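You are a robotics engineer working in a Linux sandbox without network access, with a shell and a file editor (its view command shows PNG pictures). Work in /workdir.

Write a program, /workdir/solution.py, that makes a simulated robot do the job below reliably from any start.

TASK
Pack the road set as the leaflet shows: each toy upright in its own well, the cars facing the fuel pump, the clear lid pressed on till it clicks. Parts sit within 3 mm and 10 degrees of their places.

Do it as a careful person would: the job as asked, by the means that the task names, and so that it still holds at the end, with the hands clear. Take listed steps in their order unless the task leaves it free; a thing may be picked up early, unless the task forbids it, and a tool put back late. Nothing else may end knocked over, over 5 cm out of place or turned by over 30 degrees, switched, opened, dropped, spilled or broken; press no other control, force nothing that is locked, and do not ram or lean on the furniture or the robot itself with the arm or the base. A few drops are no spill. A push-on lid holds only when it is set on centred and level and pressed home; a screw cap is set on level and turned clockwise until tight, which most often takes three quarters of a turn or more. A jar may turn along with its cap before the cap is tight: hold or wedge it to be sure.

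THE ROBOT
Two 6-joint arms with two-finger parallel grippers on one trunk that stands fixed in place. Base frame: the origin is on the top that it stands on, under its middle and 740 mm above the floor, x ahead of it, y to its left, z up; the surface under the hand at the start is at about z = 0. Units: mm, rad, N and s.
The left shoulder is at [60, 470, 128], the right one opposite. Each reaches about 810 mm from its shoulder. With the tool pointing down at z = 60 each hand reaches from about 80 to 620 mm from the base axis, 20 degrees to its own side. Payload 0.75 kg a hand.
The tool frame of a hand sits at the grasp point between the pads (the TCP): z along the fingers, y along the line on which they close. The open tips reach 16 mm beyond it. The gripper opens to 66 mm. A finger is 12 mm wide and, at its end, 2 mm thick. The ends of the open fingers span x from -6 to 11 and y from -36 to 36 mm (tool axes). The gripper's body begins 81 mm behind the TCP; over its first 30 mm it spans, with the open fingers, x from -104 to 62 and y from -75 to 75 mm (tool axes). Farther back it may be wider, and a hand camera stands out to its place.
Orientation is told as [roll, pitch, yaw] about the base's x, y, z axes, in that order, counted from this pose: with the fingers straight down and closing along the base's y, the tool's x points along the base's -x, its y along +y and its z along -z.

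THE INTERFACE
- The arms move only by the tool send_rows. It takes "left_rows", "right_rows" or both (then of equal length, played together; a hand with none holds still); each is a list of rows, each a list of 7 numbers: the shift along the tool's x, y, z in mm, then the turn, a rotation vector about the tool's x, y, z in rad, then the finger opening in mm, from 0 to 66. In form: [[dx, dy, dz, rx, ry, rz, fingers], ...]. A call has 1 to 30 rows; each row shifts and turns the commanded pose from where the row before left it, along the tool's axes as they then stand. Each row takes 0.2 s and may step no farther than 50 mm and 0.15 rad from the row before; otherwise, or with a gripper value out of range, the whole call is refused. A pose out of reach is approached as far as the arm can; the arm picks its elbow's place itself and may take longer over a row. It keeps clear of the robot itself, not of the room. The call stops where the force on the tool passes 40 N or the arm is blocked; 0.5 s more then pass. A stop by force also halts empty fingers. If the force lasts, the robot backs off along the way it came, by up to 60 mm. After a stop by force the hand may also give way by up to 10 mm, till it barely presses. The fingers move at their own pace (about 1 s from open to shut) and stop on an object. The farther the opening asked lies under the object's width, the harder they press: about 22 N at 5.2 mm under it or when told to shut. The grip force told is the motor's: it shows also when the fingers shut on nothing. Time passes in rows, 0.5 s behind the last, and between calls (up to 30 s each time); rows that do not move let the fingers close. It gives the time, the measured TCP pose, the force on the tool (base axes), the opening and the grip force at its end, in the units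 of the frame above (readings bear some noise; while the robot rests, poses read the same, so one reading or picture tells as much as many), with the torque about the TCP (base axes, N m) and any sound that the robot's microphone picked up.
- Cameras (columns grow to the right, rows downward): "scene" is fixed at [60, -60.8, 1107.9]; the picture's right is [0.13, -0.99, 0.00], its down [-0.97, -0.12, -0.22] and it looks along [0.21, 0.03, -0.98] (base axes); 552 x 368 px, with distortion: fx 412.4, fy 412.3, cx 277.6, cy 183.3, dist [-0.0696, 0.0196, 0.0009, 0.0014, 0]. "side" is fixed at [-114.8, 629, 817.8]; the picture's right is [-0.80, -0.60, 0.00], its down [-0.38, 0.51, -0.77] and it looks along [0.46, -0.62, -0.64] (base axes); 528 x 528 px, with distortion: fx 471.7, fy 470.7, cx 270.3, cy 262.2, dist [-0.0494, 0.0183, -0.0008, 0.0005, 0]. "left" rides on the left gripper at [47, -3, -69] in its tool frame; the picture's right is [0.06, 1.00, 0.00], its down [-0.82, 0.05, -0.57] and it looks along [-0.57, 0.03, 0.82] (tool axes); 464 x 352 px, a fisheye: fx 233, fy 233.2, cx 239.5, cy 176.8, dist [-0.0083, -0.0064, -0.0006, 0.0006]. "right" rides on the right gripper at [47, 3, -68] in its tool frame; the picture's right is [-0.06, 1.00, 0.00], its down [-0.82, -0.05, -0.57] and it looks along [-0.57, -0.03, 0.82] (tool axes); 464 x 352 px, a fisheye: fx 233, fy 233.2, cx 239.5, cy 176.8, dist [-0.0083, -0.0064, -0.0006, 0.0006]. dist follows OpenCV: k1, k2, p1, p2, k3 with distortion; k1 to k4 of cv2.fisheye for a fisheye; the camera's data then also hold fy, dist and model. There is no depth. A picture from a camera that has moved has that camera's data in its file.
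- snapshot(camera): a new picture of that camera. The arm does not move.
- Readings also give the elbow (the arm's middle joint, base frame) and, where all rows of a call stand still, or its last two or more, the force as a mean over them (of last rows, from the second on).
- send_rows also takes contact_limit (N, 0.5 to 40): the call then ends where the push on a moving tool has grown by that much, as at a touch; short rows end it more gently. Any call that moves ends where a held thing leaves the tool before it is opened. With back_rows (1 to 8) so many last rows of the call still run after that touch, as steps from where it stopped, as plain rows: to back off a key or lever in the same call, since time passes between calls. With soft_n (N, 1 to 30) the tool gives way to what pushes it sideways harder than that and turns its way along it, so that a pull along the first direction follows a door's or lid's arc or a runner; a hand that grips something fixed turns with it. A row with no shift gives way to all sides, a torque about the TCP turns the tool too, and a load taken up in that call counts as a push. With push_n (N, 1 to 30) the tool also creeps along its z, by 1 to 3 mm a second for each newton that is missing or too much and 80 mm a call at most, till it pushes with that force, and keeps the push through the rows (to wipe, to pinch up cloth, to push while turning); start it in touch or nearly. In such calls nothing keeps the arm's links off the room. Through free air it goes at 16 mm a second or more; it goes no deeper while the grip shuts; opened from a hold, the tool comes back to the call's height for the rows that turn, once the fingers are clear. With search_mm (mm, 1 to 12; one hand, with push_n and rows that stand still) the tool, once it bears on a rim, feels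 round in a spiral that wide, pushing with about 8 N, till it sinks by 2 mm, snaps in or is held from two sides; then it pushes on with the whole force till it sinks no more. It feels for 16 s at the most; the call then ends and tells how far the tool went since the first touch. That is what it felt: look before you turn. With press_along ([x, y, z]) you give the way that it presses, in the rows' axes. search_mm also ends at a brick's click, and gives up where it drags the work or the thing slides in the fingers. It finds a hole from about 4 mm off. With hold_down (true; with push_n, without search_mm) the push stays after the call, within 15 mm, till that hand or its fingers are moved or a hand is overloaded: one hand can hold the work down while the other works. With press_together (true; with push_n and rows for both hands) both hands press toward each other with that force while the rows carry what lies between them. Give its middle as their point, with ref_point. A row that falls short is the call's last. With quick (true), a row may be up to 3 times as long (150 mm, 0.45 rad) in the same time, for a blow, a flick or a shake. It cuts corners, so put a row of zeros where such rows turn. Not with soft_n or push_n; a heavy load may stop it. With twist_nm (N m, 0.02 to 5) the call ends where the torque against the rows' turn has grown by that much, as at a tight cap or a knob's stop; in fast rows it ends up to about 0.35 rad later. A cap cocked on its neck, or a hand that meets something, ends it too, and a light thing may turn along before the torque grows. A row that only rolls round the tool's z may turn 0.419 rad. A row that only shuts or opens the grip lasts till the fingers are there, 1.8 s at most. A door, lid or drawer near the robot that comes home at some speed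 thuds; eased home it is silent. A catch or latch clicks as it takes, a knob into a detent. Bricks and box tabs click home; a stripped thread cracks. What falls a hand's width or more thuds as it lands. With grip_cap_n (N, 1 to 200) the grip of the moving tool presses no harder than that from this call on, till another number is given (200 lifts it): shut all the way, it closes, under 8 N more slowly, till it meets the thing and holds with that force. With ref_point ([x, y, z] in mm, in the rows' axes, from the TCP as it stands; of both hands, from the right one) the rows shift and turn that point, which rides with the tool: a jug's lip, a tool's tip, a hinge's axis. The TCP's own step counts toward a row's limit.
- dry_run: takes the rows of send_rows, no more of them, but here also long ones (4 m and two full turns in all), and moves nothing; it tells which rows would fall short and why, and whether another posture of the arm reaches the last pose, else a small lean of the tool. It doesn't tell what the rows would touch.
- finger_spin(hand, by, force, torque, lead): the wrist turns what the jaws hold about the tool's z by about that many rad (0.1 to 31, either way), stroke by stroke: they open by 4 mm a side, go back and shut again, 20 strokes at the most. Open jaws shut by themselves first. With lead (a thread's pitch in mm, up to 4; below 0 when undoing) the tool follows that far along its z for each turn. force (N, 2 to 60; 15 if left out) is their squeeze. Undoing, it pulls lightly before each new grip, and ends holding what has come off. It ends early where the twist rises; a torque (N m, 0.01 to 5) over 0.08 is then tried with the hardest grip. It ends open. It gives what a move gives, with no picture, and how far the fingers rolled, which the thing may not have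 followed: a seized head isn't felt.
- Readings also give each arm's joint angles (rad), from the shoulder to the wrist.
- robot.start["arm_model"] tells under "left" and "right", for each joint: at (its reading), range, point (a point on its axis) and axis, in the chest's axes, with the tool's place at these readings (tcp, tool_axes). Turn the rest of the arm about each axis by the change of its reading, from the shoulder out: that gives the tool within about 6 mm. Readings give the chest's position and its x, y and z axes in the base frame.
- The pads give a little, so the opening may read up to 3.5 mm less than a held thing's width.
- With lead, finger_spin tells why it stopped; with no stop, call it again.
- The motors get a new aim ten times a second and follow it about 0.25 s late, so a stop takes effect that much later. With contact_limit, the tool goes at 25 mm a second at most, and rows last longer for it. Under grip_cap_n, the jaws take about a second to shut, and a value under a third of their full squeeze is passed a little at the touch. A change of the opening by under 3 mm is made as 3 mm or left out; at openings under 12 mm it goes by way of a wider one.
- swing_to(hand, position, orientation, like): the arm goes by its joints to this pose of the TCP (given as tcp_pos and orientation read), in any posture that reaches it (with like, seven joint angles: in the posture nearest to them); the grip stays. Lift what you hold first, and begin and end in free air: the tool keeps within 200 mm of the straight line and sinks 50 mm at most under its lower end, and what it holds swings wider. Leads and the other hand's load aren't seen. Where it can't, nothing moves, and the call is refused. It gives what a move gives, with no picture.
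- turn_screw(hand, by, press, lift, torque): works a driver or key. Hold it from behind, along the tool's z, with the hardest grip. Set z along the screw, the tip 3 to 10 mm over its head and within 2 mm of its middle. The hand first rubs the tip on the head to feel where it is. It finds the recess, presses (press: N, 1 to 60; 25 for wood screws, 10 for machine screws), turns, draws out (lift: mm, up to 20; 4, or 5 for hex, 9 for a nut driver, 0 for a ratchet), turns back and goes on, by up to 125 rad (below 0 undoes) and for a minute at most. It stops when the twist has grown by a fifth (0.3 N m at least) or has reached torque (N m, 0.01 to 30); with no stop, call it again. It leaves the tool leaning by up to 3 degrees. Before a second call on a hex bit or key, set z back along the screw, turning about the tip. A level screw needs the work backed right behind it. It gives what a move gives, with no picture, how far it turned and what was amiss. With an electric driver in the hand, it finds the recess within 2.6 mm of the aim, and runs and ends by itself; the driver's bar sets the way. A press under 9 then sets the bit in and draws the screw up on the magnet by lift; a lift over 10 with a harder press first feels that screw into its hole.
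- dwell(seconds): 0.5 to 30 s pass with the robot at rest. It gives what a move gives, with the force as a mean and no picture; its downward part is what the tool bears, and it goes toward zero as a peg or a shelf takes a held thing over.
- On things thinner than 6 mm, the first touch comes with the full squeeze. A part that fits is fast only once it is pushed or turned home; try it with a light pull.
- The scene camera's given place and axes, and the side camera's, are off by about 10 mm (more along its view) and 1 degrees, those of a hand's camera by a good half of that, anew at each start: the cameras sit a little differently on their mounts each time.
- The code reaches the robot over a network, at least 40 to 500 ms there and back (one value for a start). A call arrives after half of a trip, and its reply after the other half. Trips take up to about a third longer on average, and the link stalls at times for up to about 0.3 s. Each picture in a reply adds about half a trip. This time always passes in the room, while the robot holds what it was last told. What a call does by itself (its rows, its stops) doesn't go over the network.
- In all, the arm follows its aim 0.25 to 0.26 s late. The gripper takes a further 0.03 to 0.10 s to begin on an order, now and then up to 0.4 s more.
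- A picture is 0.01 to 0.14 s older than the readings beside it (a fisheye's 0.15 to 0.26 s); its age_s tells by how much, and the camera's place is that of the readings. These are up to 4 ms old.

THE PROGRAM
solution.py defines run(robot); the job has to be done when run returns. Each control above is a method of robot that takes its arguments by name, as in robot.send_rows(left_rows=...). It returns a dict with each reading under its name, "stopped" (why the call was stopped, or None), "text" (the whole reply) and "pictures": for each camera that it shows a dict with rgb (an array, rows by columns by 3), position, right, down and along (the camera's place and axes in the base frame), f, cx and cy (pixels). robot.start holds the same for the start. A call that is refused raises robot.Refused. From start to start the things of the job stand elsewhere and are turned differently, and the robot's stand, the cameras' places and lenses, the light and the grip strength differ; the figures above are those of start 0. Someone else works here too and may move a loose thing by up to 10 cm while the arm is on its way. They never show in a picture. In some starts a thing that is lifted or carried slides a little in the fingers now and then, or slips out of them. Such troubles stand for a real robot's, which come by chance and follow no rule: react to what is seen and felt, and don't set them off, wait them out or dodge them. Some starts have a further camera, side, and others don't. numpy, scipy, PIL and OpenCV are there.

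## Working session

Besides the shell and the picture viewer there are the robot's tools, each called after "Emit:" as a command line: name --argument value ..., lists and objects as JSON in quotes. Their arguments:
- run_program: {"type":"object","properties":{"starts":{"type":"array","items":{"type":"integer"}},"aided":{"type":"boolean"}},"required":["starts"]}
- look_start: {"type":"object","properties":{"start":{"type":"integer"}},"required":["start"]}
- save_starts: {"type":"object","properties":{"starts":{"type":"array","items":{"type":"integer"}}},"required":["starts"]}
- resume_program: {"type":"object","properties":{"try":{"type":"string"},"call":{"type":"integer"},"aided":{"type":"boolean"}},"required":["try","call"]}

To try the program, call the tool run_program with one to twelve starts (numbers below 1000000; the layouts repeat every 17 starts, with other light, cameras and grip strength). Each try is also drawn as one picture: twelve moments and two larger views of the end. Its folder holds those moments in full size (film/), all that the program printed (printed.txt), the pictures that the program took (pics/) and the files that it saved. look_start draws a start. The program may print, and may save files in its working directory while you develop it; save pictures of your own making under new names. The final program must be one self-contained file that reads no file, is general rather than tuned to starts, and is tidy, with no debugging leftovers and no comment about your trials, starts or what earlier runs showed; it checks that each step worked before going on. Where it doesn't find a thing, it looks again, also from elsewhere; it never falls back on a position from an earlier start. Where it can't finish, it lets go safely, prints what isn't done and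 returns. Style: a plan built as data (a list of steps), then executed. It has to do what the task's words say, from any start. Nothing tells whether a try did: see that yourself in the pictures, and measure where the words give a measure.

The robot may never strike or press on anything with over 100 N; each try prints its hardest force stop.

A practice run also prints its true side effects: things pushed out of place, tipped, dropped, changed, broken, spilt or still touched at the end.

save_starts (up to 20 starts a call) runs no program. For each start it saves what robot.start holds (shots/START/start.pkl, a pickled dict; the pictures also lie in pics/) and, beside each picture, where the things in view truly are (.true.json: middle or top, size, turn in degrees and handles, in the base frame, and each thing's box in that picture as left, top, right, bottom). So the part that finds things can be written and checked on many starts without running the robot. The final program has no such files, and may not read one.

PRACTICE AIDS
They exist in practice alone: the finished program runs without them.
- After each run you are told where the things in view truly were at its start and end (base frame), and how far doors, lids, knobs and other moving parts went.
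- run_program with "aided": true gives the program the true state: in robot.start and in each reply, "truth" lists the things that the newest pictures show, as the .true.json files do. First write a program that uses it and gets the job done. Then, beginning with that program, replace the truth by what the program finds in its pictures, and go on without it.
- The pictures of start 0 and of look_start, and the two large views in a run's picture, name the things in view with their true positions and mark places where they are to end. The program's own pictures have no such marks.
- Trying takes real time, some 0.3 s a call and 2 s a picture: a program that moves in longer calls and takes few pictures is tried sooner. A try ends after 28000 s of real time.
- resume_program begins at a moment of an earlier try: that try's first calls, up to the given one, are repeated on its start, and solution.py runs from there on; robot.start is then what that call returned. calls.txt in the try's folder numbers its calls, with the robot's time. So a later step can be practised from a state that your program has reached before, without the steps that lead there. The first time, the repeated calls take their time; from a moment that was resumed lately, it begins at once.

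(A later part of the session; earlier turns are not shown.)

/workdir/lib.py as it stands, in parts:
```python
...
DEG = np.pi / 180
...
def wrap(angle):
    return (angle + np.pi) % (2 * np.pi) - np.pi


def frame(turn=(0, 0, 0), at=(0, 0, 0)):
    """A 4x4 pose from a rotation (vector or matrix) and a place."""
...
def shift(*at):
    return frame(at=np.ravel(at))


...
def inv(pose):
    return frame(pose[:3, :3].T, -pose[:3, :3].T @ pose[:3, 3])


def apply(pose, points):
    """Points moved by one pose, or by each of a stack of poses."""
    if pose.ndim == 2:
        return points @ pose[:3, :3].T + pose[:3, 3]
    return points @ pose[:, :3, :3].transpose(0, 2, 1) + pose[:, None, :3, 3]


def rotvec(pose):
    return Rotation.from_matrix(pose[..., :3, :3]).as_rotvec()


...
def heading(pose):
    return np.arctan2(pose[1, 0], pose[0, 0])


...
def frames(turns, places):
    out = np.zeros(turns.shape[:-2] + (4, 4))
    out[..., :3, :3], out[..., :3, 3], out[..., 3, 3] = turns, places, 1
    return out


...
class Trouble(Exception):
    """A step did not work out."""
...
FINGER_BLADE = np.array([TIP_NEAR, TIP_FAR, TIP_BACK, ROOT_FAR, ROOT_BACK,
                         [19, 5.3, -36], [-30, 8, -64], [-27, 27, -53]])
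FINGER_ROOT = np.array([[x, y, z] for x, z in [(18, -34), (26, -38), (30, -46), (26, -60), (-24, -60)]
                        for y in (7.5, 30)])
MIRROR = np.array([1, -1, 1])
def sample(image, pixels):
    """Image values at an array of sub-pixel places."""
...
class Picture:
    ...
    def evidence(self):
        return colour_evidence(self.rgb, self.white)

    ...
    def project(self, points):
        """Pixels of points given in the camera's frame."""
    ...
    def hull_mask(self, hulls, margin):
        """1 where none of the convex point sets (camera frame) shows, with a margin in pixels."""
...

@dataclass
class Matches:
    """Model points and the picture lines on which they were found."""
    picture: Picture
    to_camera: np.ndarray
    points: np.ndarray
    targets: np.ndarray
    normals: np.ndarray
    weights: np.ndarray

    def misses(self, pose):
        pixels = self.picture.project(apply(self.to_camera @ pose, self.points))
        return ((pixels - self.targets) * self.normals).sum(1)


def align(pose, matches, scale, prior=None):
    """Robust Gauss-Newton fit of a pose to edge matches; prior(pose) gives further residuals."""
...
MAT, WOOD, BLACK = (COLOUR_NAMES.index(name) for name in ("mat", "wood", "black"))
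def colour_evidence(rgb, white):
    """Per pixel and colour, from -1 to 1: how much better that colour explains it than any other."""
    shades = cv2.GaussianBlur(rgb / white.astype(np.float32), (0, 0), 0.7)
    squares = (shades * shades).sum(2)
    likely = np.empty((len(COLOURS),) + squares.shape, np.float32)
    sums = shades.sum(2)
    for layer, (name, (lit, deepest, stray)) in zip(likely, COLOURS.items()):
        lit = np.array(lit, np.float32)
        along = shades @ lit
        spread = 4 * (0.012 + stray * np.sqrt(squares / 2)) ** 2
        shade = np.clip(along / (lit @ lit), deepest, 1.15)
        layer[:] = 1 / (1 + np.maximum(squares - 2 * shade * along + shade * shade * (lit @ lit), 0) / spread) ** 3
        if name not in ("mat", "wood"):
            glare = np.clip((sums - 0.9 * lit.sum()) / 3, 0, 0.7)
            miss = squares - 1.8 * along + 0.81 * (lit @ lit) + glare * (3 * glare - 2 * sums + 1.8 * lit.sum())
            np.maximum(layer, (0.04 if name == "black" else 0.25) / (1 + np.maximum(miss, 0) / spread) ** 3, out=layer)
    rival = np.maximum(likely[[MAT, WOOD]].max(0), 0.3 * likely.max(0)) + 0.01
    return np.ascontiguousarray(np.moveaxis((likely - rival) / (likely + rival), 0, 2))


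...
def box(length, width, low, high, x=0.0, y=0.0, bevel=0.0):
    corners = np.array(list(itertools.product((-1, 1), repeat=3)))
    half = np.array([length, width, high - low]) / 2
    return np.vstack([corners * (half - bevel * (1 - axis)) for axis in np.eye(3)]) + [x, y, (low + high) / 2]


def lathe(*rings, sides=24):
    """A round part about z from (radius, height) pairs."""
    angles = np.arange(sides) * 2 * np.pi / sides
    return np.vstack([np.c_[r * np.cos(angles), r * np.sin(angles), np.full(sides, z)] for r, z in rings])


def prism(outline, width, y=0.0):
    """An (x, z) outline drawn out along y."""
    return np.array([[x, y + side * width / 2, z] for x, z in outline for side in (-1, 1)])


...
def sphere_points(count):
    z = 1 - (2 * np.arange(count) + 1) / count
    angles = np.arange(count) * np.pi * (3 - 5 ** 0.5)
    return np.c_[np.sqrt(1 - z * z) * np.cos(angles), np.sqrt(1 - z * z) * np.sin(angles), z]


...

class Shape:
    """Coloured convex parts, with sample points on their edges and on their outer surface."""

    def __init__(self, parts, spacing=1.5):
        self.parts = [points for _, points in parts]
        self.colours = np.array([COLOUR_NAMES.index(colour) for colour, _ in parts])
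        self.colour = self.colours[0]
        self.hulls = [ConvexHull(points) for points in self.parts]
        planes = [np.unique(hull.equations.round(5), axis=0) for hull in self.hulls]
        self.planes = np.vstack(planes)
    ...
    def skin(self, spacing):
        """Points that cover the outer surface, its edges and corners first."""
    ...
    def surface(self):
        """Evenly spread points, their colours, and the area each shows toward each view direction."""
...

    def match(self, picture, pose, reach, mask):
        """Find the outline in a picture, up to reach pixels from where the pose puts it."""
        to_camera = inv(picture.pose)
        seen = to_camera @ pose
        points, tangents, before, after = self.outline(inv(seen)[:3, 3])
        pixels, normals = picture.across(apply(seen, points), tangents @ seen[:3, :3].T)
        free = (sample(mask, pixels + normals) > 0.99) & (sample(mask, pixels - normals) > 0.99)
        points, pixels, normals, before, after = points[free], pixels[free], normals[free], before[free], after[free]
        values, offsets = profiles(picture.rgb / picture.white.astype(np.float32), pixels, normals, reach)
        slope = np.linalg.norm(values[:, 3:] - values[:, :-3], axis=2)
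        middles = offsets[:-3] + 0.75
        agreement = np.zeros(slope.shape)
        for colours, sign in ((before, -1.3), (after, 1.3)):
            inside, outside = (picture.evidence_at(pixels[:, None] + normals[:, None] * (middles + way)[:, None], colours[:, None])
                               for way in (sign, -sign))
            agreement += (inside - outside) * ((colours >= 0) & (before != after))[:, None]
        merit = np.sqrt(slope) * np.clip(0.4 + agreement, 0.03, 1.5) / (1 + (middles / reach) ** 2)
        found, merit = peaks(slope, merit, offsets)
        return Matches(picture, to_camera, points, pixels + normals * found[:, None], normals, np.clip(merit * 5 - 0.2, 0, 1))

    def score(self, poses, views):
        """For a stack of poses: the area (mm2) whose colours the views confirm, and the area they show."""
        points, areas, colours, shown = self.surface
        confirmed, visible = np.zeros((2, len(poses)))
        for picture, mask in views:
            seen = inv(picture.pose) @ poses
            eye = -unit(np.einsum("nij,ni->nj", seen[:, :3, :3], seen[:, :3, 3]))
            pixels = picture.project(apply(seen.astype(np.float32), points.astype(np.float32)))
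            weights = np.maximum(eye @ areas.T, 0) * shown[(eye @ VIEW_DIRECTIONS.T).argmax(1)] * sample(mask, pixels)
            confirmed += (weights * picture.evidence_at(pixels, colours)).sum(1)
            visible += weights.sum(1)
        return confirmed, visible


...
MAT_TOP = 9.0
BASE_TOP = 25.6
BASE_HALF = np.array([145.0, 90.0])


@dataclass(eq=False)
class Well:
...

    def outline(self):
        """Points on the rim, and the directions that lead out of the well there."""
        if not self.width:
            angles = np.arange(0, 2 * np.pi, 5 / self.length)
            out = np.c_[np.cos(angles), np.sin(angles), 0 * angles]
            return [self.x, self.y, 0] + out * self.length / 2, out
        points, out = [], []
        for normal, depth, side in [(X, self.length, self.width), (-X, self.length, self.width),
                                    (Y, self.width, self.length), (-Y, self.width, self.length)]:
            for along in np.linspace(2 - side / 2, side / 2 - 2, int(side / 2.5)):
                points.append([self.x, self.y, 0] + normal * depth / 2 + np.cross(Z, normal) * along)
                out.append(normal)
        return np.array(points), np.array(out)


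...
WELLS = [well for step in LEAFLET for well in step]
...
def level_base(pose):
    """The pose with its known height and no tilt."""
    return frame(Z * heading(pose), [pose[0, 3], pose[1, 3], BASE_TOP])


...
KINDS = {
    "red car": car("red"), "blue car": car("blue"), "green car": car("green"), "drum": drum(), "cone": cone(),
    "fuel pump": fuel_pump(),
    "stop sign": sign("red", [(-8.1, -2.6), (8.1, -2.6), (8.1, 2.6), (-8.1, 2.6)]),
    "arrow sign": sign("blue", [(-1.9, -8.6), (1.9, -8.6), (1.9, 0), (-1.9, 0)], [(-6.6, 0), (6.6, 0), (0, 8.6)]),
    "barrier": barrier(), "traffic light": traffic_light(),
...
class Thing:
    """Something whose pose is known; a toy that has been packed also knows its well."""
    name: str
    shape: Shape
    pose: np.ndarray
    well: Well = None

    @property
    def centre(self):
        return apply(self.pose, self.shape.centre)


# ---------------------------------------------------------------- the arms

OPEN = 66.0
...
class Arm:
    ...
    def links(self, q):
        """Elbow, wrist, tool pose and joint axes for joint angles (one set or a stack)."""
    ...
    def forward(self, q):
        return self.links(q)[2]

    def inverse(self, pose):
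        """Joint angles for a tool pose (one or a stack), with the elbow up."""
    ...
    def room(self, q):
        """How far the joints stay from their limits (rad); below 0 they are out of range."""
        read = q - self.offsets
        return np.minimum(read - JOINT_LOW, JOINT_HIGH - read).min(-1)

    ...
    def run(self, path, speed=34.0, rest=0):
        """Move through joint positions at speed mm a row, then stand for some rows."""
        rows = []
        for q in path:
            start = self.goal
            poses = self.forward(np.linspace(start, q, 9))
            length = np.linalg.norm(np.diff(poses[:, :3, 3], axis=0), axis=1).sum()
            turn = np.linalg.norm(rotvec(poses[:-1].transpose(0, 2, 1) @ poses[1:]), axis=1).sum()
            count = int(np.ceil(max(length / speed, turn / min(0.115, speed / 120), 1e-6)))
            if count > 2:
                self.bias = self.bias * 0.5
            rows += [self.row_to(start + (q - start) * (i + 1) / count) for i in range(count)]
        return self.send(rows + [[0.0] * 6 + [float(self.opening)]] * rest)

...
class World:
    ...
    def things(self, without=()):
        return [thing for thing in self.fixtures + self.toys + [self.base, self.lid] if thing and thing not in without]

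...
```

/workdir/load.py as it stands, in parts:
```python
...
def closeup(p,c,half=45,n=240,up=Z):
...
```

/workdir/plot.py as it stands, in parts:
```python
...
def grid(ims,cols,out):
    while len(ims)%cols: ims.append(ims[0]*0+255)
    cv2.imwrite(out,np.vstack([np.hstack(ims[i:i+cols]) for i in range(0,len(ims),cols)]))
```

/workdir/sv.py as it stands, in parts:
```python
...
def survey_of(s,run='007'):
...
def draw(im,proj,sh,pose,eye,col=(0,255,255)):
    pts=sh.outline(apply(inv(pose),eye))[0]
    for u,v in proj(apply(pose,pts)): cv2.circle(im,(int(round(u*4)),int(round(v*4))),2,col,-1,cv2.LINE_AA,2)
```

View /workdir/v/a.png

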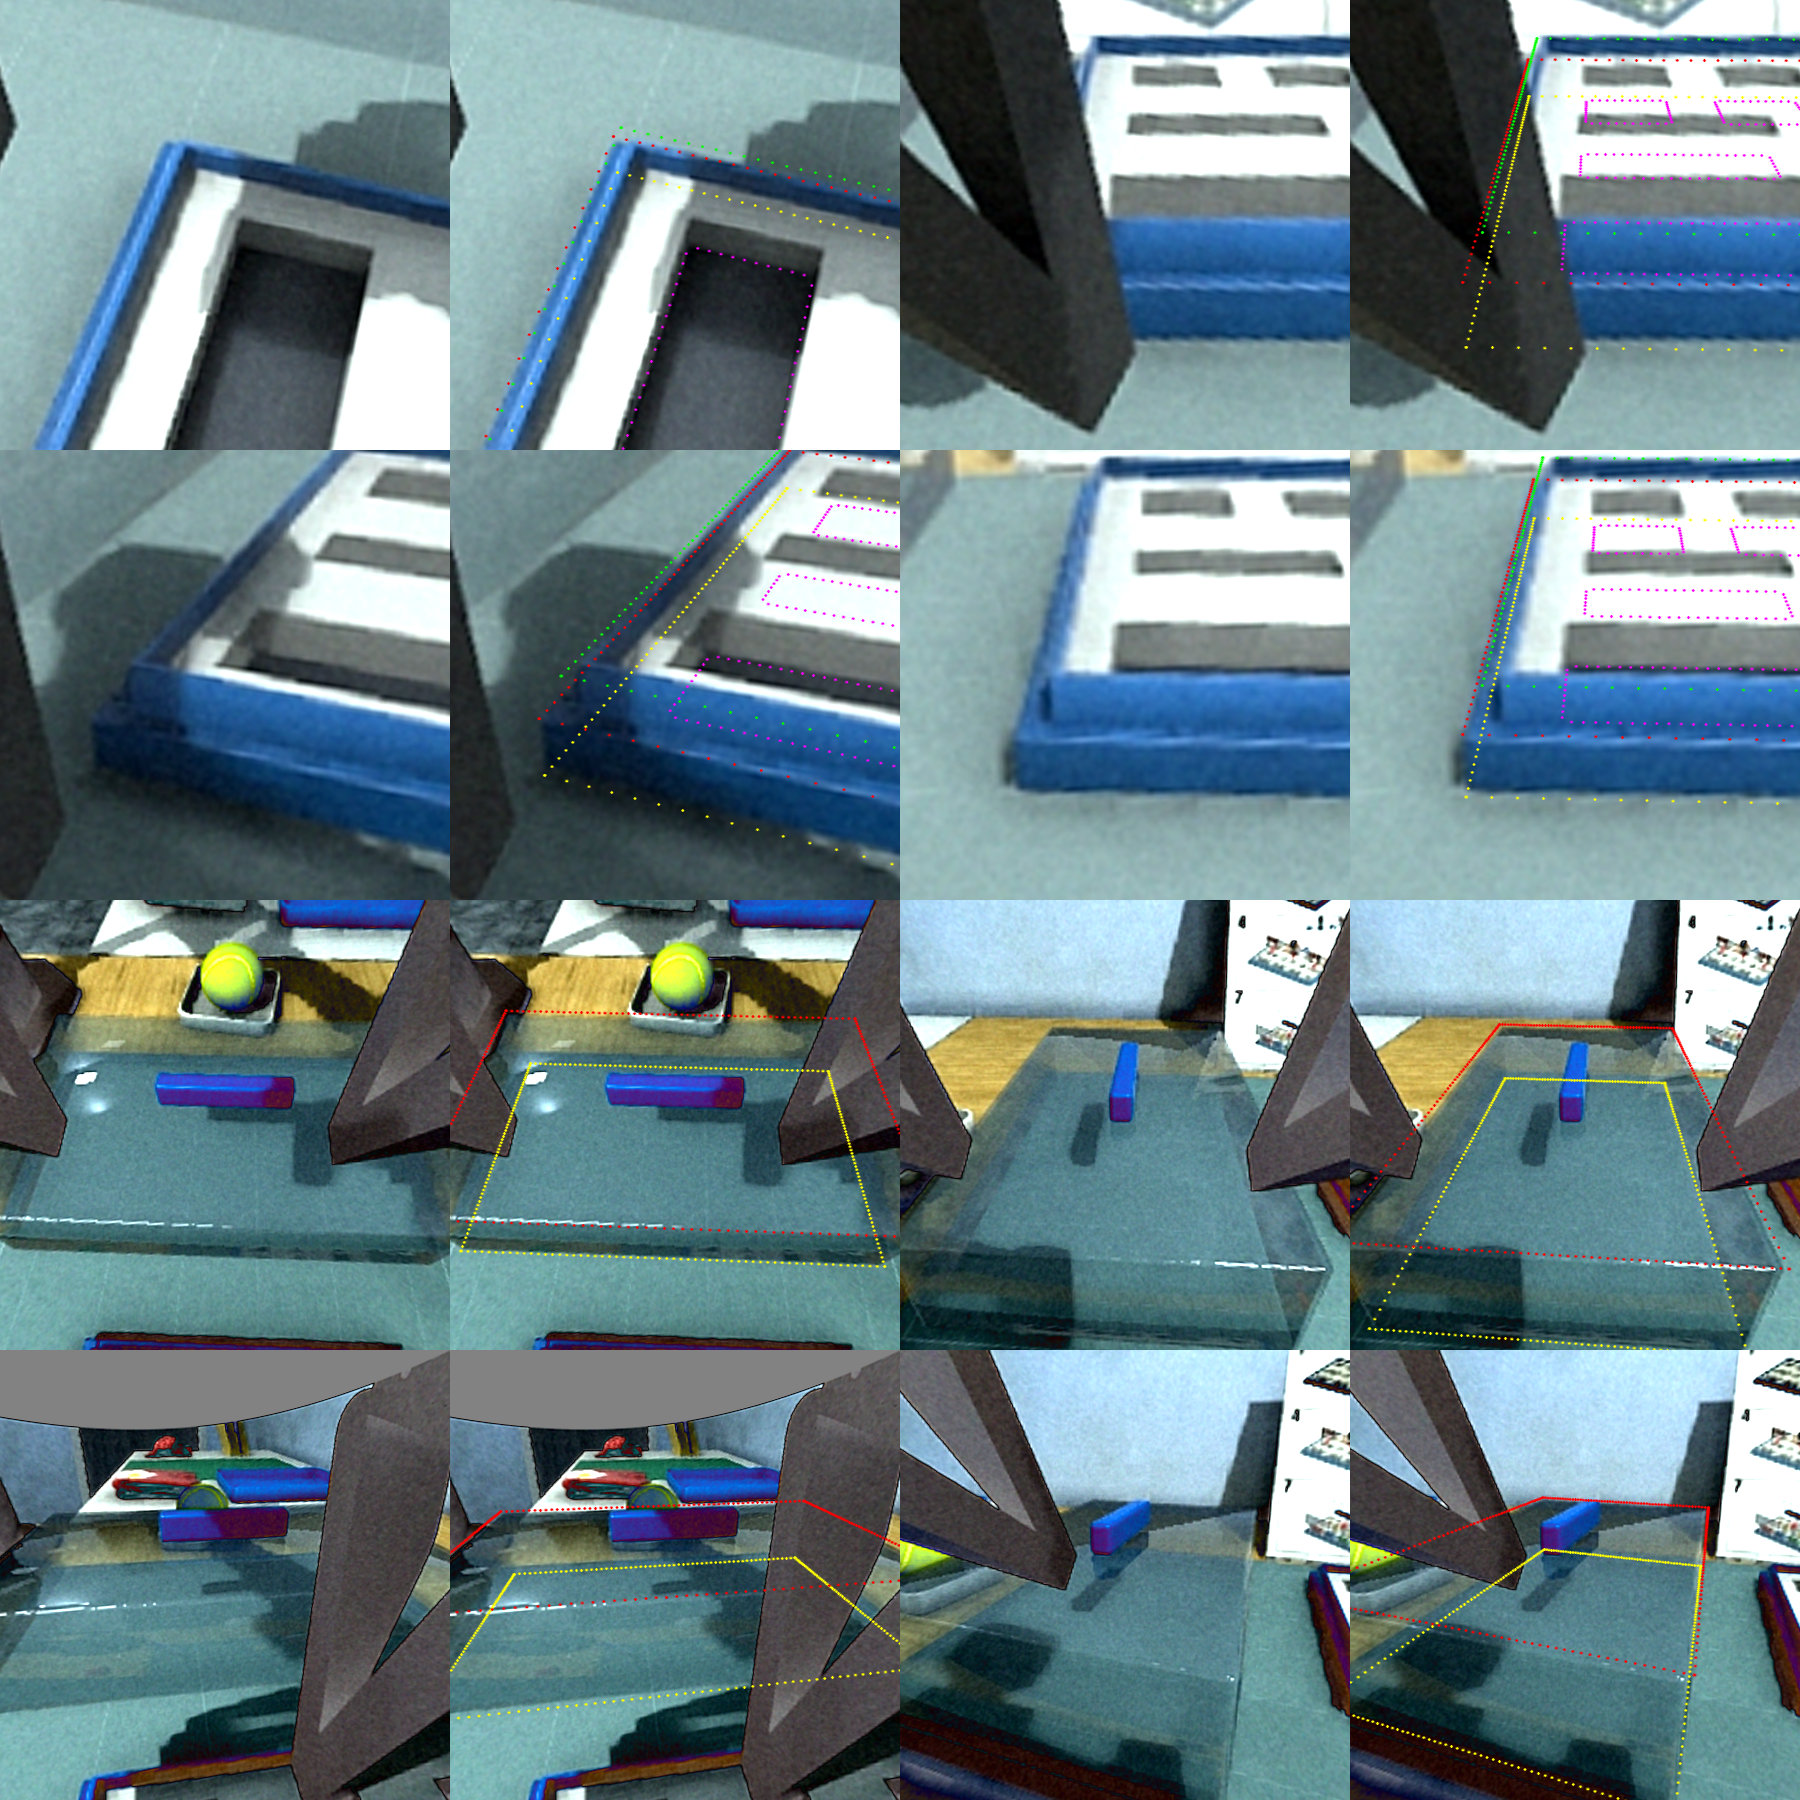

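```bash
cd /workdir
python3 - <<'E'
s=open('/workdir/src/22_colours.py').read()
s=s.replace("""    return np.ascontiguousarray(np.moveaxis((likely - rival) / (likely + rival), 0, 2))
""","""    evidence = (likely - rival) / (likely + rival)
    evidence[MAT] = (likely[MAT] - likely[WOOD]) / (likely[MAT] + likely[WOOD] + 0.01)
    return np.ascontiguousarray(np.moveaxis(evidence, 0, 2))
""")
open('/workdir/src/22_colours.py','w').write(s)
s=open('/workdir/src/25_shapes.py').read()
s=s.replace('''class Shape:
''','''@dataclass
class View:
    """A picture, the mask of its usable pixels, and the height under which a thing is hidden in a well."""
    picture: Picture
    mask: np.ndarray
    lowest: float = -np.inf


class Shape:
''')
s=s.replace('''    def match(self, picture, pose, reach, mask):
        """Find the outline in a picture, up to reach pixels from where the pose puts it."""
        to_camera = inv(picture.pose)
''','''    def match(self, view, pose, reach):
        """Find the outline in a view, up to reach pixels from where the pose puts it."""
        picture, to_camera = view.picture, inv(view.picture.pose)
''')
s=s.replace('''        free = (sample(mask, pixels + normals) > 0.99) & (sample(mask, pixels - normals) > 0.99)
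''','''        free = (sample(view.mask, pixels + normals) > 0.99) & (sample(view.mask, pixels - normals) > 0.99)
        free &= apply(pose, points)[:, 2] > view.lowest
''')
s=s.replace('''        for picture, mask in views:
            seen = inv(picture.pose) @ poses''','''        for view in views:
            seen = inv(view.picture.pose) @ poses''')
s=s.replace('''            pixels = picture.project(apply(seen.astype''','''            pixels = view.picture.project(apply(seen.astype''')
s=s.replace("* sample(mask, pixels)\n            confirmed += (weights * picture.evidence_at","* sample(view.mask, pixels)\n            confirmed += (weights * view.picture.evidence_at")
open('/workdir/src/25_shapes.py','w').write(s)
s=open('/workdir/src/30_base.py').read()
s=s.replace('''BASE_HALF = np.array([145.0, 90.0])
''','''BASE_HALF = np.array([145.0, 90.0])
WELL_DEPTH = 12.0
''')
s=s.replace('''    def outline(self):
        """Points on the rim''','''    @property
    def seat(self):
        """The pose of the packed toy in the base's frame."""
        return shift(self.x, self.y, -WELL_DEPTH)

    def outline(self):
        """Points on the rim''')
open('/workdir/src/30_base.py','w').write(s)
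s=open('/workdir/src/40_arm.py').read()
s=s.replace('''            length = np.linalg.norm(np.diff(poses[:, :3, 3], axis=0), axis=1).sum()
            turn = np.linalg.norm(rotvec(poses[:-1].transpose(0, 2, 1) @ poses[1:]), axis=1).sum()
''','''            length = 8 * np.linalg.norm(np.diff(poses[:, :3, 3], axis=0), axis=1).max()
            turn = 8 * np.linalg.norm(rotvec(poses[:-1].transpose(0, 2, 1) @ poses[1:]), axis=1).max()
''')
open('/workdir/src/40_arm.py','w').write(s)
E
cat > src/50_world.py <<'E'
# ---------------------------------------------------------------- the surroundings, free space and paths

def solid(*parts):
    return Shape([("grey", part) for part in parts], spacing=4)


TABLE = solid(box(1600, 1600, -60, 0))
MAT_SHAPE = Shape([("mat", box(320, 842, 0, MAT_TOP))], spacing=8)
LEAFLET_SHEET = Shape([("white", prism([(0, 0), (141, 264), (144, 262), (3, 0)], 420))], spacing=6)
LEAFLET_STAND = solid(prism([(0, 0), (141, 264), (170, 264), (170, 0)], 426))
POT = Shape([("white", lathe((40, 0), (50, 78)))], spacing=3)
PLANT = solid(lathe((42, 0), (53, 78), (48, 150), sides=12), lathe((42, 150), (42, 240), sides=8))
MAST = solid(lathe((58, 0), (58, 90), sides=10), lathe((31, 0), (31, 700), sides=8))
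ARM_FOOT = solid(lathe((108, 0), (108, 45), (70, 100), (70, 190), sides=10))
UNEXPLORED = solid(box(600, 1200, 0, 115, 300), box(300, 1200, 0, 300, 670))
FLANGE_TOP = -4.6
BASE_BLOCK = solid(box(280, 170, -9, 0), box(290, 180, MAT_TOP - BASE_TOP, FLANGE_TOP),
                   *(box(282, 4, -9, 5.4, y=y) for y in (-84, 84)), *(box(4, 172, -9, 5.4, x=x) for x in (-139, 139)))
LID_HEIGHT = 61.5
HANDLE = Shape([("blue", box(90, 12.5, LID_HEIGHT, LID_HEIGHT + 19.5, bevel=1.2))])
LID = solid(box(290, 180, 0, LID_HEIGHT), *HANDLE.parts)

FINGER_SKIN = solid(FINGER_BLADE, FINGER_ROOT).skin(6.5)
BODY_SKIN = solid(box(60, 152, -113, -79), box(28, 26, -88, -58, 50), box(74, 92, -235, -111),
                  prism([(-108, -100), (-72, -88), (-25, -98), (-25, -152), (-102, -152)], 56)).skin(15)
LINK_RADIUS = 42.0


def finger_points(opening):
    finger = FINGER_SKIN + Y * opening / 2
    return np.vstack([finger, finger * MIRROR])


def hand_points(opening):
    return np.vstack([finger_points(opening), BODY_SKIN])


def distances(points, things, far):
    """Each point's distance from the things, up to far."""
    flat = points.reshape(-1, 3)
    free = np.full(len(flat), float(far))
    low = np.flatnonzero(flat[:, 2] < 700)
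    columns = np.ascontiguousarray(flat.T)
    for thing in things:
        corners = apply(thing.pose, thing.shape.corners)
        near = np.flatnonzero(columns[2] < corners[:, 2].max() + far)
        for axis in (1, 0):
            values = columns[axis, near]
            near = near[(values > corners[:, axis].min() - far) & (values < corners[:, axis].max() + far)]
        if len(near):
            free[near] = np.minimum(free[near], thing.shape.distances(apply(inv(thing.pose), flat[near])).min(1))
    return free.reshape(points.shape[:-1])


def clearance(arm, q, points, things, far=20.0):
    """For a stack of joint positions, the least room that the forearm and the tool's points have."""
    elbow, wrist, tool, _ = arm.links(q)
    forearm = wrist[:, None] + (elbow - wrist)[:, None] * np.linspace(0, 1, 7)[:, None]
    return np.minimum(distances(apply(tool, points), things, far).min(1),
                      distances(forearm, things, far + LINK_RADIUS).min(1) - LINK_RADIUS)


def route(arm, goal, points, things):
    """Joint positions that lead from where the arm is to the goal with room to spare."""
    def tight(path):
        steps = np.vstack([np.linspace(a, b, 2 + int((abs(b - a) * [30, 30, 25, 14, 14, 9]).max()))
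                           for a, b in zip(path, path[1:])])
        return clearance(arm, steps, points, things).min() < needed

    start = arm.goal
    needed = min(16, clearance(arm, np.array([start, goal]), points, things).min() - 2)
    detours = [[]] + [[(start + goal) / 2 + [0, -lift, 0, 0, 0, 0]] for lift in (0.04, 0.1)]
    for rise in (25, 55, 100):
        detours.append([arm.inverse(shift(Z * rise) @ arm.forward(q)) for q in (start, goal)])
    random = np.random.default_rng(0)
    for spread in np.linspace(0.15, 0.7, 200):
        detours.append([start + (goal - start) * part + random.normal(0, spread, 6) * [0.6, 0.5, 0.5, 0.3, 0.5, 1]
                        - [0, 0.1, 0, 0, 0, 0] for part in ((0.5,) if spread < 0.4 else (0.2, 0.8))])
    for detour in detours:
        if all(arm.room(q) > 0 for q in detour) and not tight([start, *detour, goal]):
            return [*detour, goal]
    raise Trouble(f"there is no free path for the {arm.name} arm")


class World:
    """What is known to stand on the table."""

    def __init__(self, arms):
        self.table = Thing("table", TABLE, np.eye(4))
        self.fixtures = [Thing("mast", MAST, np.eye(4))]
        self.fixtures += [Thing("arm foot", ARM_FOOT, shift(arm.shoulder * [1, 1, 0])) for arm in arms]
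        self.unexplored = Thing("unexplored space", UNEXPLORED, np.eye(4))
        self.toys = []
        self.base = self.lid = self.mat = None

    @property
    def floors(self):
        return [thing for thing in (self.table, self.mat, self.base) if thing]

    def obstacles(self, *without):
        return [thing for thing in self.fixtures + self.toys + [self.lid, self.unexplored] if thing and thing not in without]

    def floor_levels(self, points):
        """The height of the table, the mat or the base's top under each point."""
        levels = np.zeros(len(points))
        for thing, level in ((self.mat, MAT_TOP), (self.base, BASE_TOP)):
            if thing:
                levels[(abs(apply(inv(thing.pose), points)[:, :2]) < thing.shape.corners[:, :2].max(0)).all(1)] = level
        return levels

    def move_base(self, pose):
        self.base.pose = level_base(pose)
        for toy in self.toys:
            if toy.well:
                toy.pose = self.base.pose @ toy.well.seat

    def missing(self):
        """The names of the toys whose place is not known, in the order in which to look for them."""
        known = [toy.name for toy in self.toys]
        return [name for name in KINDS for _ in range(sum(well.toy == name for well in WELLS) - known.count(name))]


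E
sed -i '/low = np.flatnonzero(flat\[:, 2\] < 700)/d' src/50_world.py
cat > src/55_search.py <<'E'
# ---------------------------------------------------------------- finding things in pictures

FREE = np.array([0.1, 0.1, 0.1, 3, 3, 3])
LEVEL = np.array([0.1, 0.1, 2, 300, 300, 3])
ON_TABLE = np.array([0.01, 0.01, 50, 1e4, 1e4, 3])
SURE = 0.42


def table_grid(xs, ys, zs):
    return np.stack(np.meshgrid(xs, ys, zs, indexing="ij"), -1).reshape(-1, 3).astype(np.float32)


def climb(shape, poses, views, spread, chains=(96, 32, 12, 6, 3, 2, 1)):
    """Improve poses on the colour score by random steps, dropping the worse ones as it goes.

    spread: the first steps' size along and about the base frame's axes."""
    random = np.random.default_rng(0)
    poses = np.array(poses)
    for done, count in enumerate(chains):
        poses = poses[:count if done else None]
        steps = random.normal(size=(len(poses), max(int(160 / len(poses) ** 0.65), 3), 6)) * spread * 0.72 ** done
        steps[:, 0] = 0
        turns = Rotation.from_rotvec(steps[..., 3:].reshape(-1, 3)).as_matrix().reshape(steps.shape[:2] + (3, 3))
        turns = turns @ poses[:, None, :3, :3]
        trials = frames(turns, apply(poses, shape.centre[None]) + steps[..., :3] - turns @ shape.centre)
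        scores = shape.score(trials.reshape(-1, 4, 4), views)[0].reshape(len(poses), -1)
        poses = trials[np.arange(len(poses)), scores.argmax(1)][np.argsort(-scores.max(1))]
    return poses[0]


def refine(shape, pose, views, firmness, reaches=(4, 3, 2, 2), expected=None):
    """Fit a pose to the outline in the views; gives it with the share of the outline that was found.

    firmness: how it is held to the expected pose along and about the base frame's axes (pixels per mm and rad)."""
    expected = pose if expected is None else expected

    def prior(trial):
        return np.r_[apply(trial, shape.centre) - apply(expected, shape.centre), rotvec(trial @ inv(expected))] * firmness

    for reach in reaches:
        matches = [shape.match(view, pose, reach) for view in views]
        pose = align(pose, matches, max(reach / 4, 0.5), prior)
    support = np.concatenate([m.weights / (1 + m.misses(pose) ** 2) for m in matches])
    return pose, support.sum() / (len(support) + 5)


def agreement(shape, pose, views):
    """How well the colours in the views fit (-1 to 1), and how many whole views of the shape they amount to."""
    (confirmed,), (visible,) = shape.score(pose[None], views)
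    return confirmed / (visible + 20), visible / (np.linalg.norm(shape.surface[1], axis=1).sum() / 4)


def without_things(picture, things, margin=1):
    """The picture's usable pixels, less those that show the things."""
    to_camera = inv(picture.pose)
    return picture.clear * picture.hull_mask([apply(to_camera @ t.pose, part) for t in things for part in t.shape.parts], margin)


def views_of(world, kind, point, pictures, itself=None, count=5):
    """The pictures that show a toy's place best, each masked where other things hide it or look like it."""
    around = point + sphere_points(20) * kind.radius * 0.7
    on_base = world.floor_levels(point[None])[0] == BASE_TOP
    others = [thing for thing in world.fixtures + world.toys + [world.base] * (not on_base) if thing is not itself]
    ranked = []
    for picture in pictures:
        eye, pixels = picture.pose[:3, 3], picture.pixels(around)
        if sample(picture.clear, pixels).mean() > 0.2:
            distance = np.linalg.norm(point - eye)
            hiding = [thing for thing in others if thing.shape.colour == kind.colour
                      or np.linalg.norm(apply(thing.pose, thing.shape.corners).mean(0) - eye) < distance]
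            view = View(picture, without_things(picture, hiding), BASE_TOP + 0.5 if on_base else -np.inf)
            ranked.append((sample(view.mask, pixels).mean() / distance, view))
    ranked.sort(key=lambda entry: -entry[0])
    return [view for worth, view in ranked[:count] if worth > 0.25 * ranked[0][0]]


def colour_peaks(colour, pictures, things, grid, count):
    """The grid points at which the pictures agree best on a colour, apart from the known things."""
    votes, weights = np.zeros((2, len(grid)))
    for picture in pictures:
        mask = without_things(picture, things, 2)
        layers = cv2.blur(np.dstack([picture.evidence[..., colour] * mask + mask, mask]), (3, 3))
        seen = apply(inv(picture.pose).astype(np.float32), grid)
        found = sample(layers, picture.project(seen)).T * np.minimum(200 / np.linalg.norm(seen, axis=1), 1) ** 2
        votes, weights = votes + found[0], weights + found[1]
    votes = votes / (weights + 0.6)
    found = []
    while len(found) < count and votes.max() > 0.3:
        point = grid[votes.argmax()].astype(float)
        votes[np.linalg.norm(grid - point, axis=1) < 24] = 0
        if distances(point[None], things, 5)[0] > 0:
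            found.append(point)
    return found


def place_toy(world, kind, point, views):
    """The best pose for a toy near a point, level on a floor or leaning, with the share of its outline found."""
    floors = set(world.floor_levels(point + sphere_points(12) * 25))
    seeds = [frame(Z * yaw, [*point[:2], floor]) @ rest for floor in floors for number, rest in enumerate(kind.rests)
             for yaw in np.arange(0, 2 * np.pi / (1 if number else kind.turns) - 0.01, 20 * DEG)]
    level = climb(kind, seeds, views, [7, 7, 0, 0, 0, 0.2])
    turns = Rotation.random(50, random_state=0).as_matrix()
    leaning = climb(kind, [level] * 10 + list(frames(turns, point - turns @ kind.centre)), views, [5, 5, 5, 0.25, 0.25, 0.25])
    level, leaning = refine(kind, level, views, LEVEL), refine(kind, leaning, views, FREE)
    return leaning if leaning[1] > level[1] + 0.05 else level


def find_toys(world, pictures, grid):
    """Add to the world those of the missing toys that the pictures show."""
    for name in world.missing():
        kind = KINDS[name]
        known = world.fixtures + world.toys + [world.base] * (kind.colour == WHITE and len(pictures) > 8)
        for point in colour_peaks(kind.colour, pictures, known, grid, 5):
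            views = views_of(world, kind, point, pictures)
            if views:
                pose, support = place_toy(world, kind, point, views)
                fit, seen = agreement(kind, pose, views)
                toy = Thing(name, kind, pose)
                if support > SURE and fit > -0.25 and seen > 1.2 and all(np.linalg.norm(toy.centre - t.centre) > 15 for t in world.toys):
                    world.toys.append(toy)
                    break


def find_fixture(shape, pictures, things, places, yaws=(0,)):
    """The pose of a large thing that stands on the table, or None."""
    views = [View(picture, without_things(picture, things)) for picture in pictures]
    seeds = [frame(Z * yaw, place) for place in places for yaw in yaws]
    pose, support = refine(shape, climb(shape, seeds, views, [20, 20, 0, 0, 0, 0.04]), views, ON_TABLE, (10, 7, 5, 3, 2))
    return pose, support


def find_lid(pictures, things, grid):
    """The pose of the lid where it stands on the mat, from its handle; None if it does not show."""
    views = [View(picture, picture.clear) for picture in pictures]
    for point in colour_peaks(HANDLE.colour, pictures, things, grid, 3):
        seeds = [frame(Z * yaw, [*point[:2], MAT_TOP]) for yaw in np.arange(0, np.pi, 10 * DEG)]
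        pose, support = refine(HANDLE, climb(HANDLE, seeds, views, [15, 15, 0, 0, 0, 0.1]), views, LEVEL, (6, 4, 3, 2, 2))
        if support > SURE:
            return pose, support
    return None


E
sed -i 's/^MAT, WOOD, BLACK = .*/MAT, WOOD, WHITE = (COLOUR_NAMES.index(name) for name in ("mat", "wood", "white"))/' src/22_colours.py
./build.sh lib.py
cat > c9.py <<'E'
from sv import *
import sys,time
for s in map(int,sys.argv[1:]):
    arms,B,S,C,T,st=survey_of(s);T=T[1];t0=time.time()
    W=World(arms.values());W.base=Thing('base',BASE_BLOCK,B)
    P=S
    f=lambda r:(r[0][:2,3].round(0).tolist(),round(heading(r[0])/DEG,1),round(float(r[1]),2))
    mat=find_fixture(MAT_SHAPE,P,W.fixtures+[W.base],table_grid(range(200,500,50),range(-200,201,50),[0]))
    W.mat=Thing('mat',MAT_SHAPE,mat[0])
    leaf=find_fixture(LEAFLET_SHEET,P,W.fixtures+[W.base],table_grid(range(440,660,40),range(-300,301,50),[0]))
    W.fixtures.append(Thing('leaflet',LEAFLET_STAND,leaf[0]))
    pot=find_fixture(POT,P,W.fixtures+[W.base],table_grid(range(480,660,30),range(-560,561,30),[0]))
    W.fixtures.append(Thing('plant',PLANT,pot[0]))
    lid=find_lid(P,W.fixtures,table_grid(range(150,520,4),range(-100,520,4),[MAT_TOP+72]))
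    t1=time.time()
    print(s,'mat',f(mat),'leaf',f(leaf),'pot',f(pot),'lid',lid and f(lid))
    find_toys(W,P,table_grid(range(0,570,4),range(-530,260,4),range(12,56,8)))
    out=[]
    for toy in W.toys:
        tt=min([t for t in T if t['name']==toy.name],key=lambda t:np.linalg.norm(t['centre']-toy.centre));e=toy.centre-tt['centre']
        tilt=np.arccos(toy.pose[2,2])/DEG;dy=wrap((heading(toy.pose)-tt['yaw']*DEG)*toy.shape.turns)/toy.shape.turns/DEG
        if np.linalg.norm(e)>4 or abs(tilt-tt['tilt'])>3 or (abs(dy)>3 and tilt<5 and toy.name!='drum'): out.append(f"{toy.name} {e.round(0)} t{tilt:.0f}/{tt['tilt']} dy{dy:.0f}")
    print('   missing',W.missing(),out,f'{t1-t0:.0f}s {time.time()-t1:.0f}s')
E
(python3 c9.py 18 20 21 23 > /tmp/o1 2>&1 &  OMP_NUM_THREADS=1 python3 c9.py 25 26 31 32 > /tmp/o2 2>&1; wait; cat /tmp/o1 /tmp/o2)
```

```text
18 mat ([336.0, -9.0], np.float64(0.5), 0.6) leaf ([618.0, -17.0], np.float64(2.7), 0.21) pot ([565.0, 141.0], np.float64(-0.7), 0.29) lid ([332.0, 304.0], np.float64(-179.6), 0.72)
   missing [] [] 3s 13s
20 mat ([331.0, 1.0], np.float64(0.0), 0.52) leaf ([626.0, 20.0], np.float64(-2.3), 0.21) pot ([562.0, 149.0], np.float64(-3.4), 0.31) lid ([330.0, 303.0], np.float64(179.9), 0.64)
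   missing [] ['red car [-7. -1. -1.] t0/0 dy0', 'blue car [-8. -1. -1.] t0/0 dy0', 'green car [-8. -1. -2.] t0/0 dy0', 'drum [-8. -1. -1.] t90/90 dy0', 'drum [-9. -1. -1.] t90/90 dy0', 'cone [-8. -2.  1.] t0/0 dy1', 'cone [-8. -1.  1.] t0/0 dy0', 'cone [-8. -1.  1.] t0/0 dy2', 'cone [-8. -1.  2.] t0/0 dy-1', 'fuel pump [-9. -2. -0.] t93/93 dy0', 'stop sign [-8. -1. -1.] t0/0 dy-0', 'arrow sign [-9. -1. -1.] t0/0 dy-1', 'barrier [-7. -2.  1.] t0/0 dy0', 'barrier [-8. -2.  0.] t0/0 dy0', 'traffic light [-8. -1. -0.] t0/0 dy-1'] 3s 14s
21 mat ([333.0, -5.0], np.float64(0.0), 0.6) leaf ([525.0, 8.0], np.float64(1.5), 0.52) pot ([617.0, 182.0], np.float64(4.4), 0.0) lid ([331.0, 309.0], np.float64(-0.1), 0.64)
   missing [] ['red car [-6.  3.  0.] t0/0 dy0', 'blue car [-6.  4.  0.] t0/0 dy-0', 'green car [-6.  3.  0.] t0/0 dy0', 'drum [-6.  4.  0.] t0/0 dy10', 'drum [-6.  5.  0.] t90/90 dy-1', 'cone [-6.  4.  2.] t0/0 dy-0', 'cone [-6.  4.  2.] t0/0 dy-0', 'cone [-6.  4.  2.] t0/0 dy-0', 'cone [-6.  4.  2.] t0/0 dy1', 'fuel pump [-7.  3.  1.] t93/93 dy0', 'stop sign [-6.  4.  1.] t0/0 dy-0', 'arrow sign [-6.  4.  1.] t0/0 dy-1', 'barrier [-6.  4.  1.] t0/0 dy1', 'barrier [-6.  4.  1.] t0/0 dy0', 'traffic light [-6.  4.  1.] t0/0 dy-2'] 3s 12s
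23 mat ([343.0, -9.0], np.float64(-0.5), 0.57) leaf ([618.0, -1.0], np.float64(1.9), 0.2) pot ([574.0, 146.0], np.float64(0.7), 0.27) lid ([343.0, 303.0], np.float64(179.5), 0.75)
   missing ['fuel pump'] ['cone [ 3. -2.  2.] t0/0 dy1'] 3s 14s
25 mat ([334.0, -7.0], np.float64(0.2), 0.47) leaf ([690.0, -46.0], np.float64(2.6), 0.2) pot ([564.0, 149.0], np.float64(14.5), 0.24) lid ([330.0, 304.0], np.float64(-179.4), 0.71)
   missing ['blue car', 'green car', 'drum', 'fuel pump'] ['drum [-5.  2.  1.] t0/0 dy-5', 'cone [-5.  3.  3.] t0/0 dy1', 'cone [-4.  3.  2.] t0/0 dy-1', 'cone [-4.  4.  2.] t0/0 dy1', 'cone [-4.  3.  3.] t0/0 dy-0', 'stop sign [-5.  4.  0.] t0/0 dy1', 'arrow sign [-5.  4.  2.] t0/0 dy0', 'barrier [-4.  2.  1.] t0/0 dy0', 'barrier [-5.  2. -1.] t0/0 dy1', 'traffic light [-3.  3.  1.] t0/0 dy-1'] 3s 19s
26 mat ([338.0, -61.0], np.float64(-0.1), 0.62) leaf ([599.0, -62.0], np.float64(2.2), 0.23) pot ([569.0, 63.0], np.float64(18.5), 0.31) lid ([337.0, 255.0], np.float64(179.7), 0.77)
   missing ['arrow sign'] ['green car [-1. -1.  1.] t97/90 dy0'] 3s 13s
31 mat ([342.0, -10.0], np.float64(-0.4), 0.6) leaf ([600.0, 1.0], np.float64(-2.2), 0.26) pot ([575.0, 154.0], np.float64(-10.1), 0.29) lid ([342.0, 302.0], np.float64(-0.3), 0.75)
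   missing [] ['cone [ 2. -4.  2.] t0/0 dy-1', 'stop sign [ 2. -3.  1.] t0/0 dy1', 'arrow sign [-177.  270.  -21.] t99/0 dy9'] 3s 12s
32 mat ([340.0, -6.0], np.float64(0.1), 0.63) leaf ([676.0, -35.0], np.float64(5.4), 0.23) pot ([569.0, 89.0], np.float64(-10.1), 0.26) lid ([337.0, 307.0], np.float64(-179.9), 0.75)
   missing [] [] 3s 12s
```

```bash
cd /workdir && cat > c10.py <<'E'
from sv import *
import sys,time
ims=[]
for s,name in ((23,'fuel pump'),(25,'blue car'),(25,'green car'),(25,'drum'),(25,'fuel pump'),(26,'arrow sign'),(31,'arrow sign')):
    arms,B,S,C,T,st=survey_of(s);T=T[1]
    W=World(arms.values());W.base=Thing('base',BASE_BLOCK,B);W.mat=Thing('mat',MAT_SHAPE,shift(335,-10,0))
    k=KINDS[name];off=B[:3,3]-T[0]['centre'];off[2]=0
    for t in [t for t in T if t['name']==name]:
        c=t['centre']+off;V=views_of(W,k,c,S)
        P,sup=place_toy(W,k,c,V);print(s,name,t['centre'],t['tilt'],len(V),(apply(P,k.centre)-c).round(0),round(sup,2),np.round(agreement(k,P,V),2),colour_peaks(k.colour,S,W.fixtures,table_grid(range(0,570,4),range(-530,260,4),range(12,56,8)),5)[:3])
        row=[]
        for v in V:
            im,proj=closeup(v.picture,c,42,170);row.append(im.copy());draw(im,proj,k,P,v.picture.pose[:3,3]);row.append(im)
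        ims.append(np.hstack(row+[row[0]*0]*(10-len(row))))
cv2.imwrite('v/a.png',np.vstack(ims))
E
python3 c10.py
```

```text
23 fuel pump [93.0, -227.0, 28.0] 0 5 [-2.  2.  1.] 0.56 [-0.43  4.  ] [array([ 100., -222.,   44.]), array([ 204., -170.,   20.]), array([ 440., -110.,   28.])]
25 blue car [144.0, 71.0, 15.0] 0 3 [ -7. -10.  -0.] 0.36 [-0.22  2.79] [array([400., -98.,  28.]), array([452., -94.,  28.]), array([312., 174.,  20.])]
25 green car [143.0, -161.0, 13.0] 90 5 [ 3. -2.  1.] 0.52 [-0.3   4.99] [array([ 144., -158.,   28.]), array([ 144., -186.,   20.]), array([ 296., -402.,   36.])]
25 drum [335.0, -298.0, 28.0] 0 5 [-0.  1.  1.] 0.43 [0.08 4.52] [array([ 332., -290.,   20.]), array([ 336., -290.,   44.]), array([ 372., -422.,   36.])]
25 drum [371.0, -428.0, 28.0] 0 5 [ 2. -1. -0.] 0.39 [0.22 4.67] [array([ 332., -290.,   20.]), array([ 336., -290.,   44.]), array([ 372., -422.,   36.])]
25 fuel pump [123.0, -317.0, 28.0] 0 5 [ 2. -2.  1.] 0.51 [-0.39  4.01] [array([ 128., -318.,   44.]), array([ 140., -182.,   20.]), array([372., 186.,  28.])]
26 arrow sign [328.0, -288.0, 37.0] 0 5 [1. 0. 2.] 0.58 [0.21 4.5 ] [array([ 368., -174.,   20.]), array([116., -34.,  28.]), array([ 344., -174.,   20.])]
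31 arrow sign [467.0, -376.0, 37.0] 0 5 [-3. -0.  1.] 0.63 [0.08 3.92] [array([ 336., -126.,   20.]), array([  72., -298.,   20.]), array([  88., -326.,   36.])]
```

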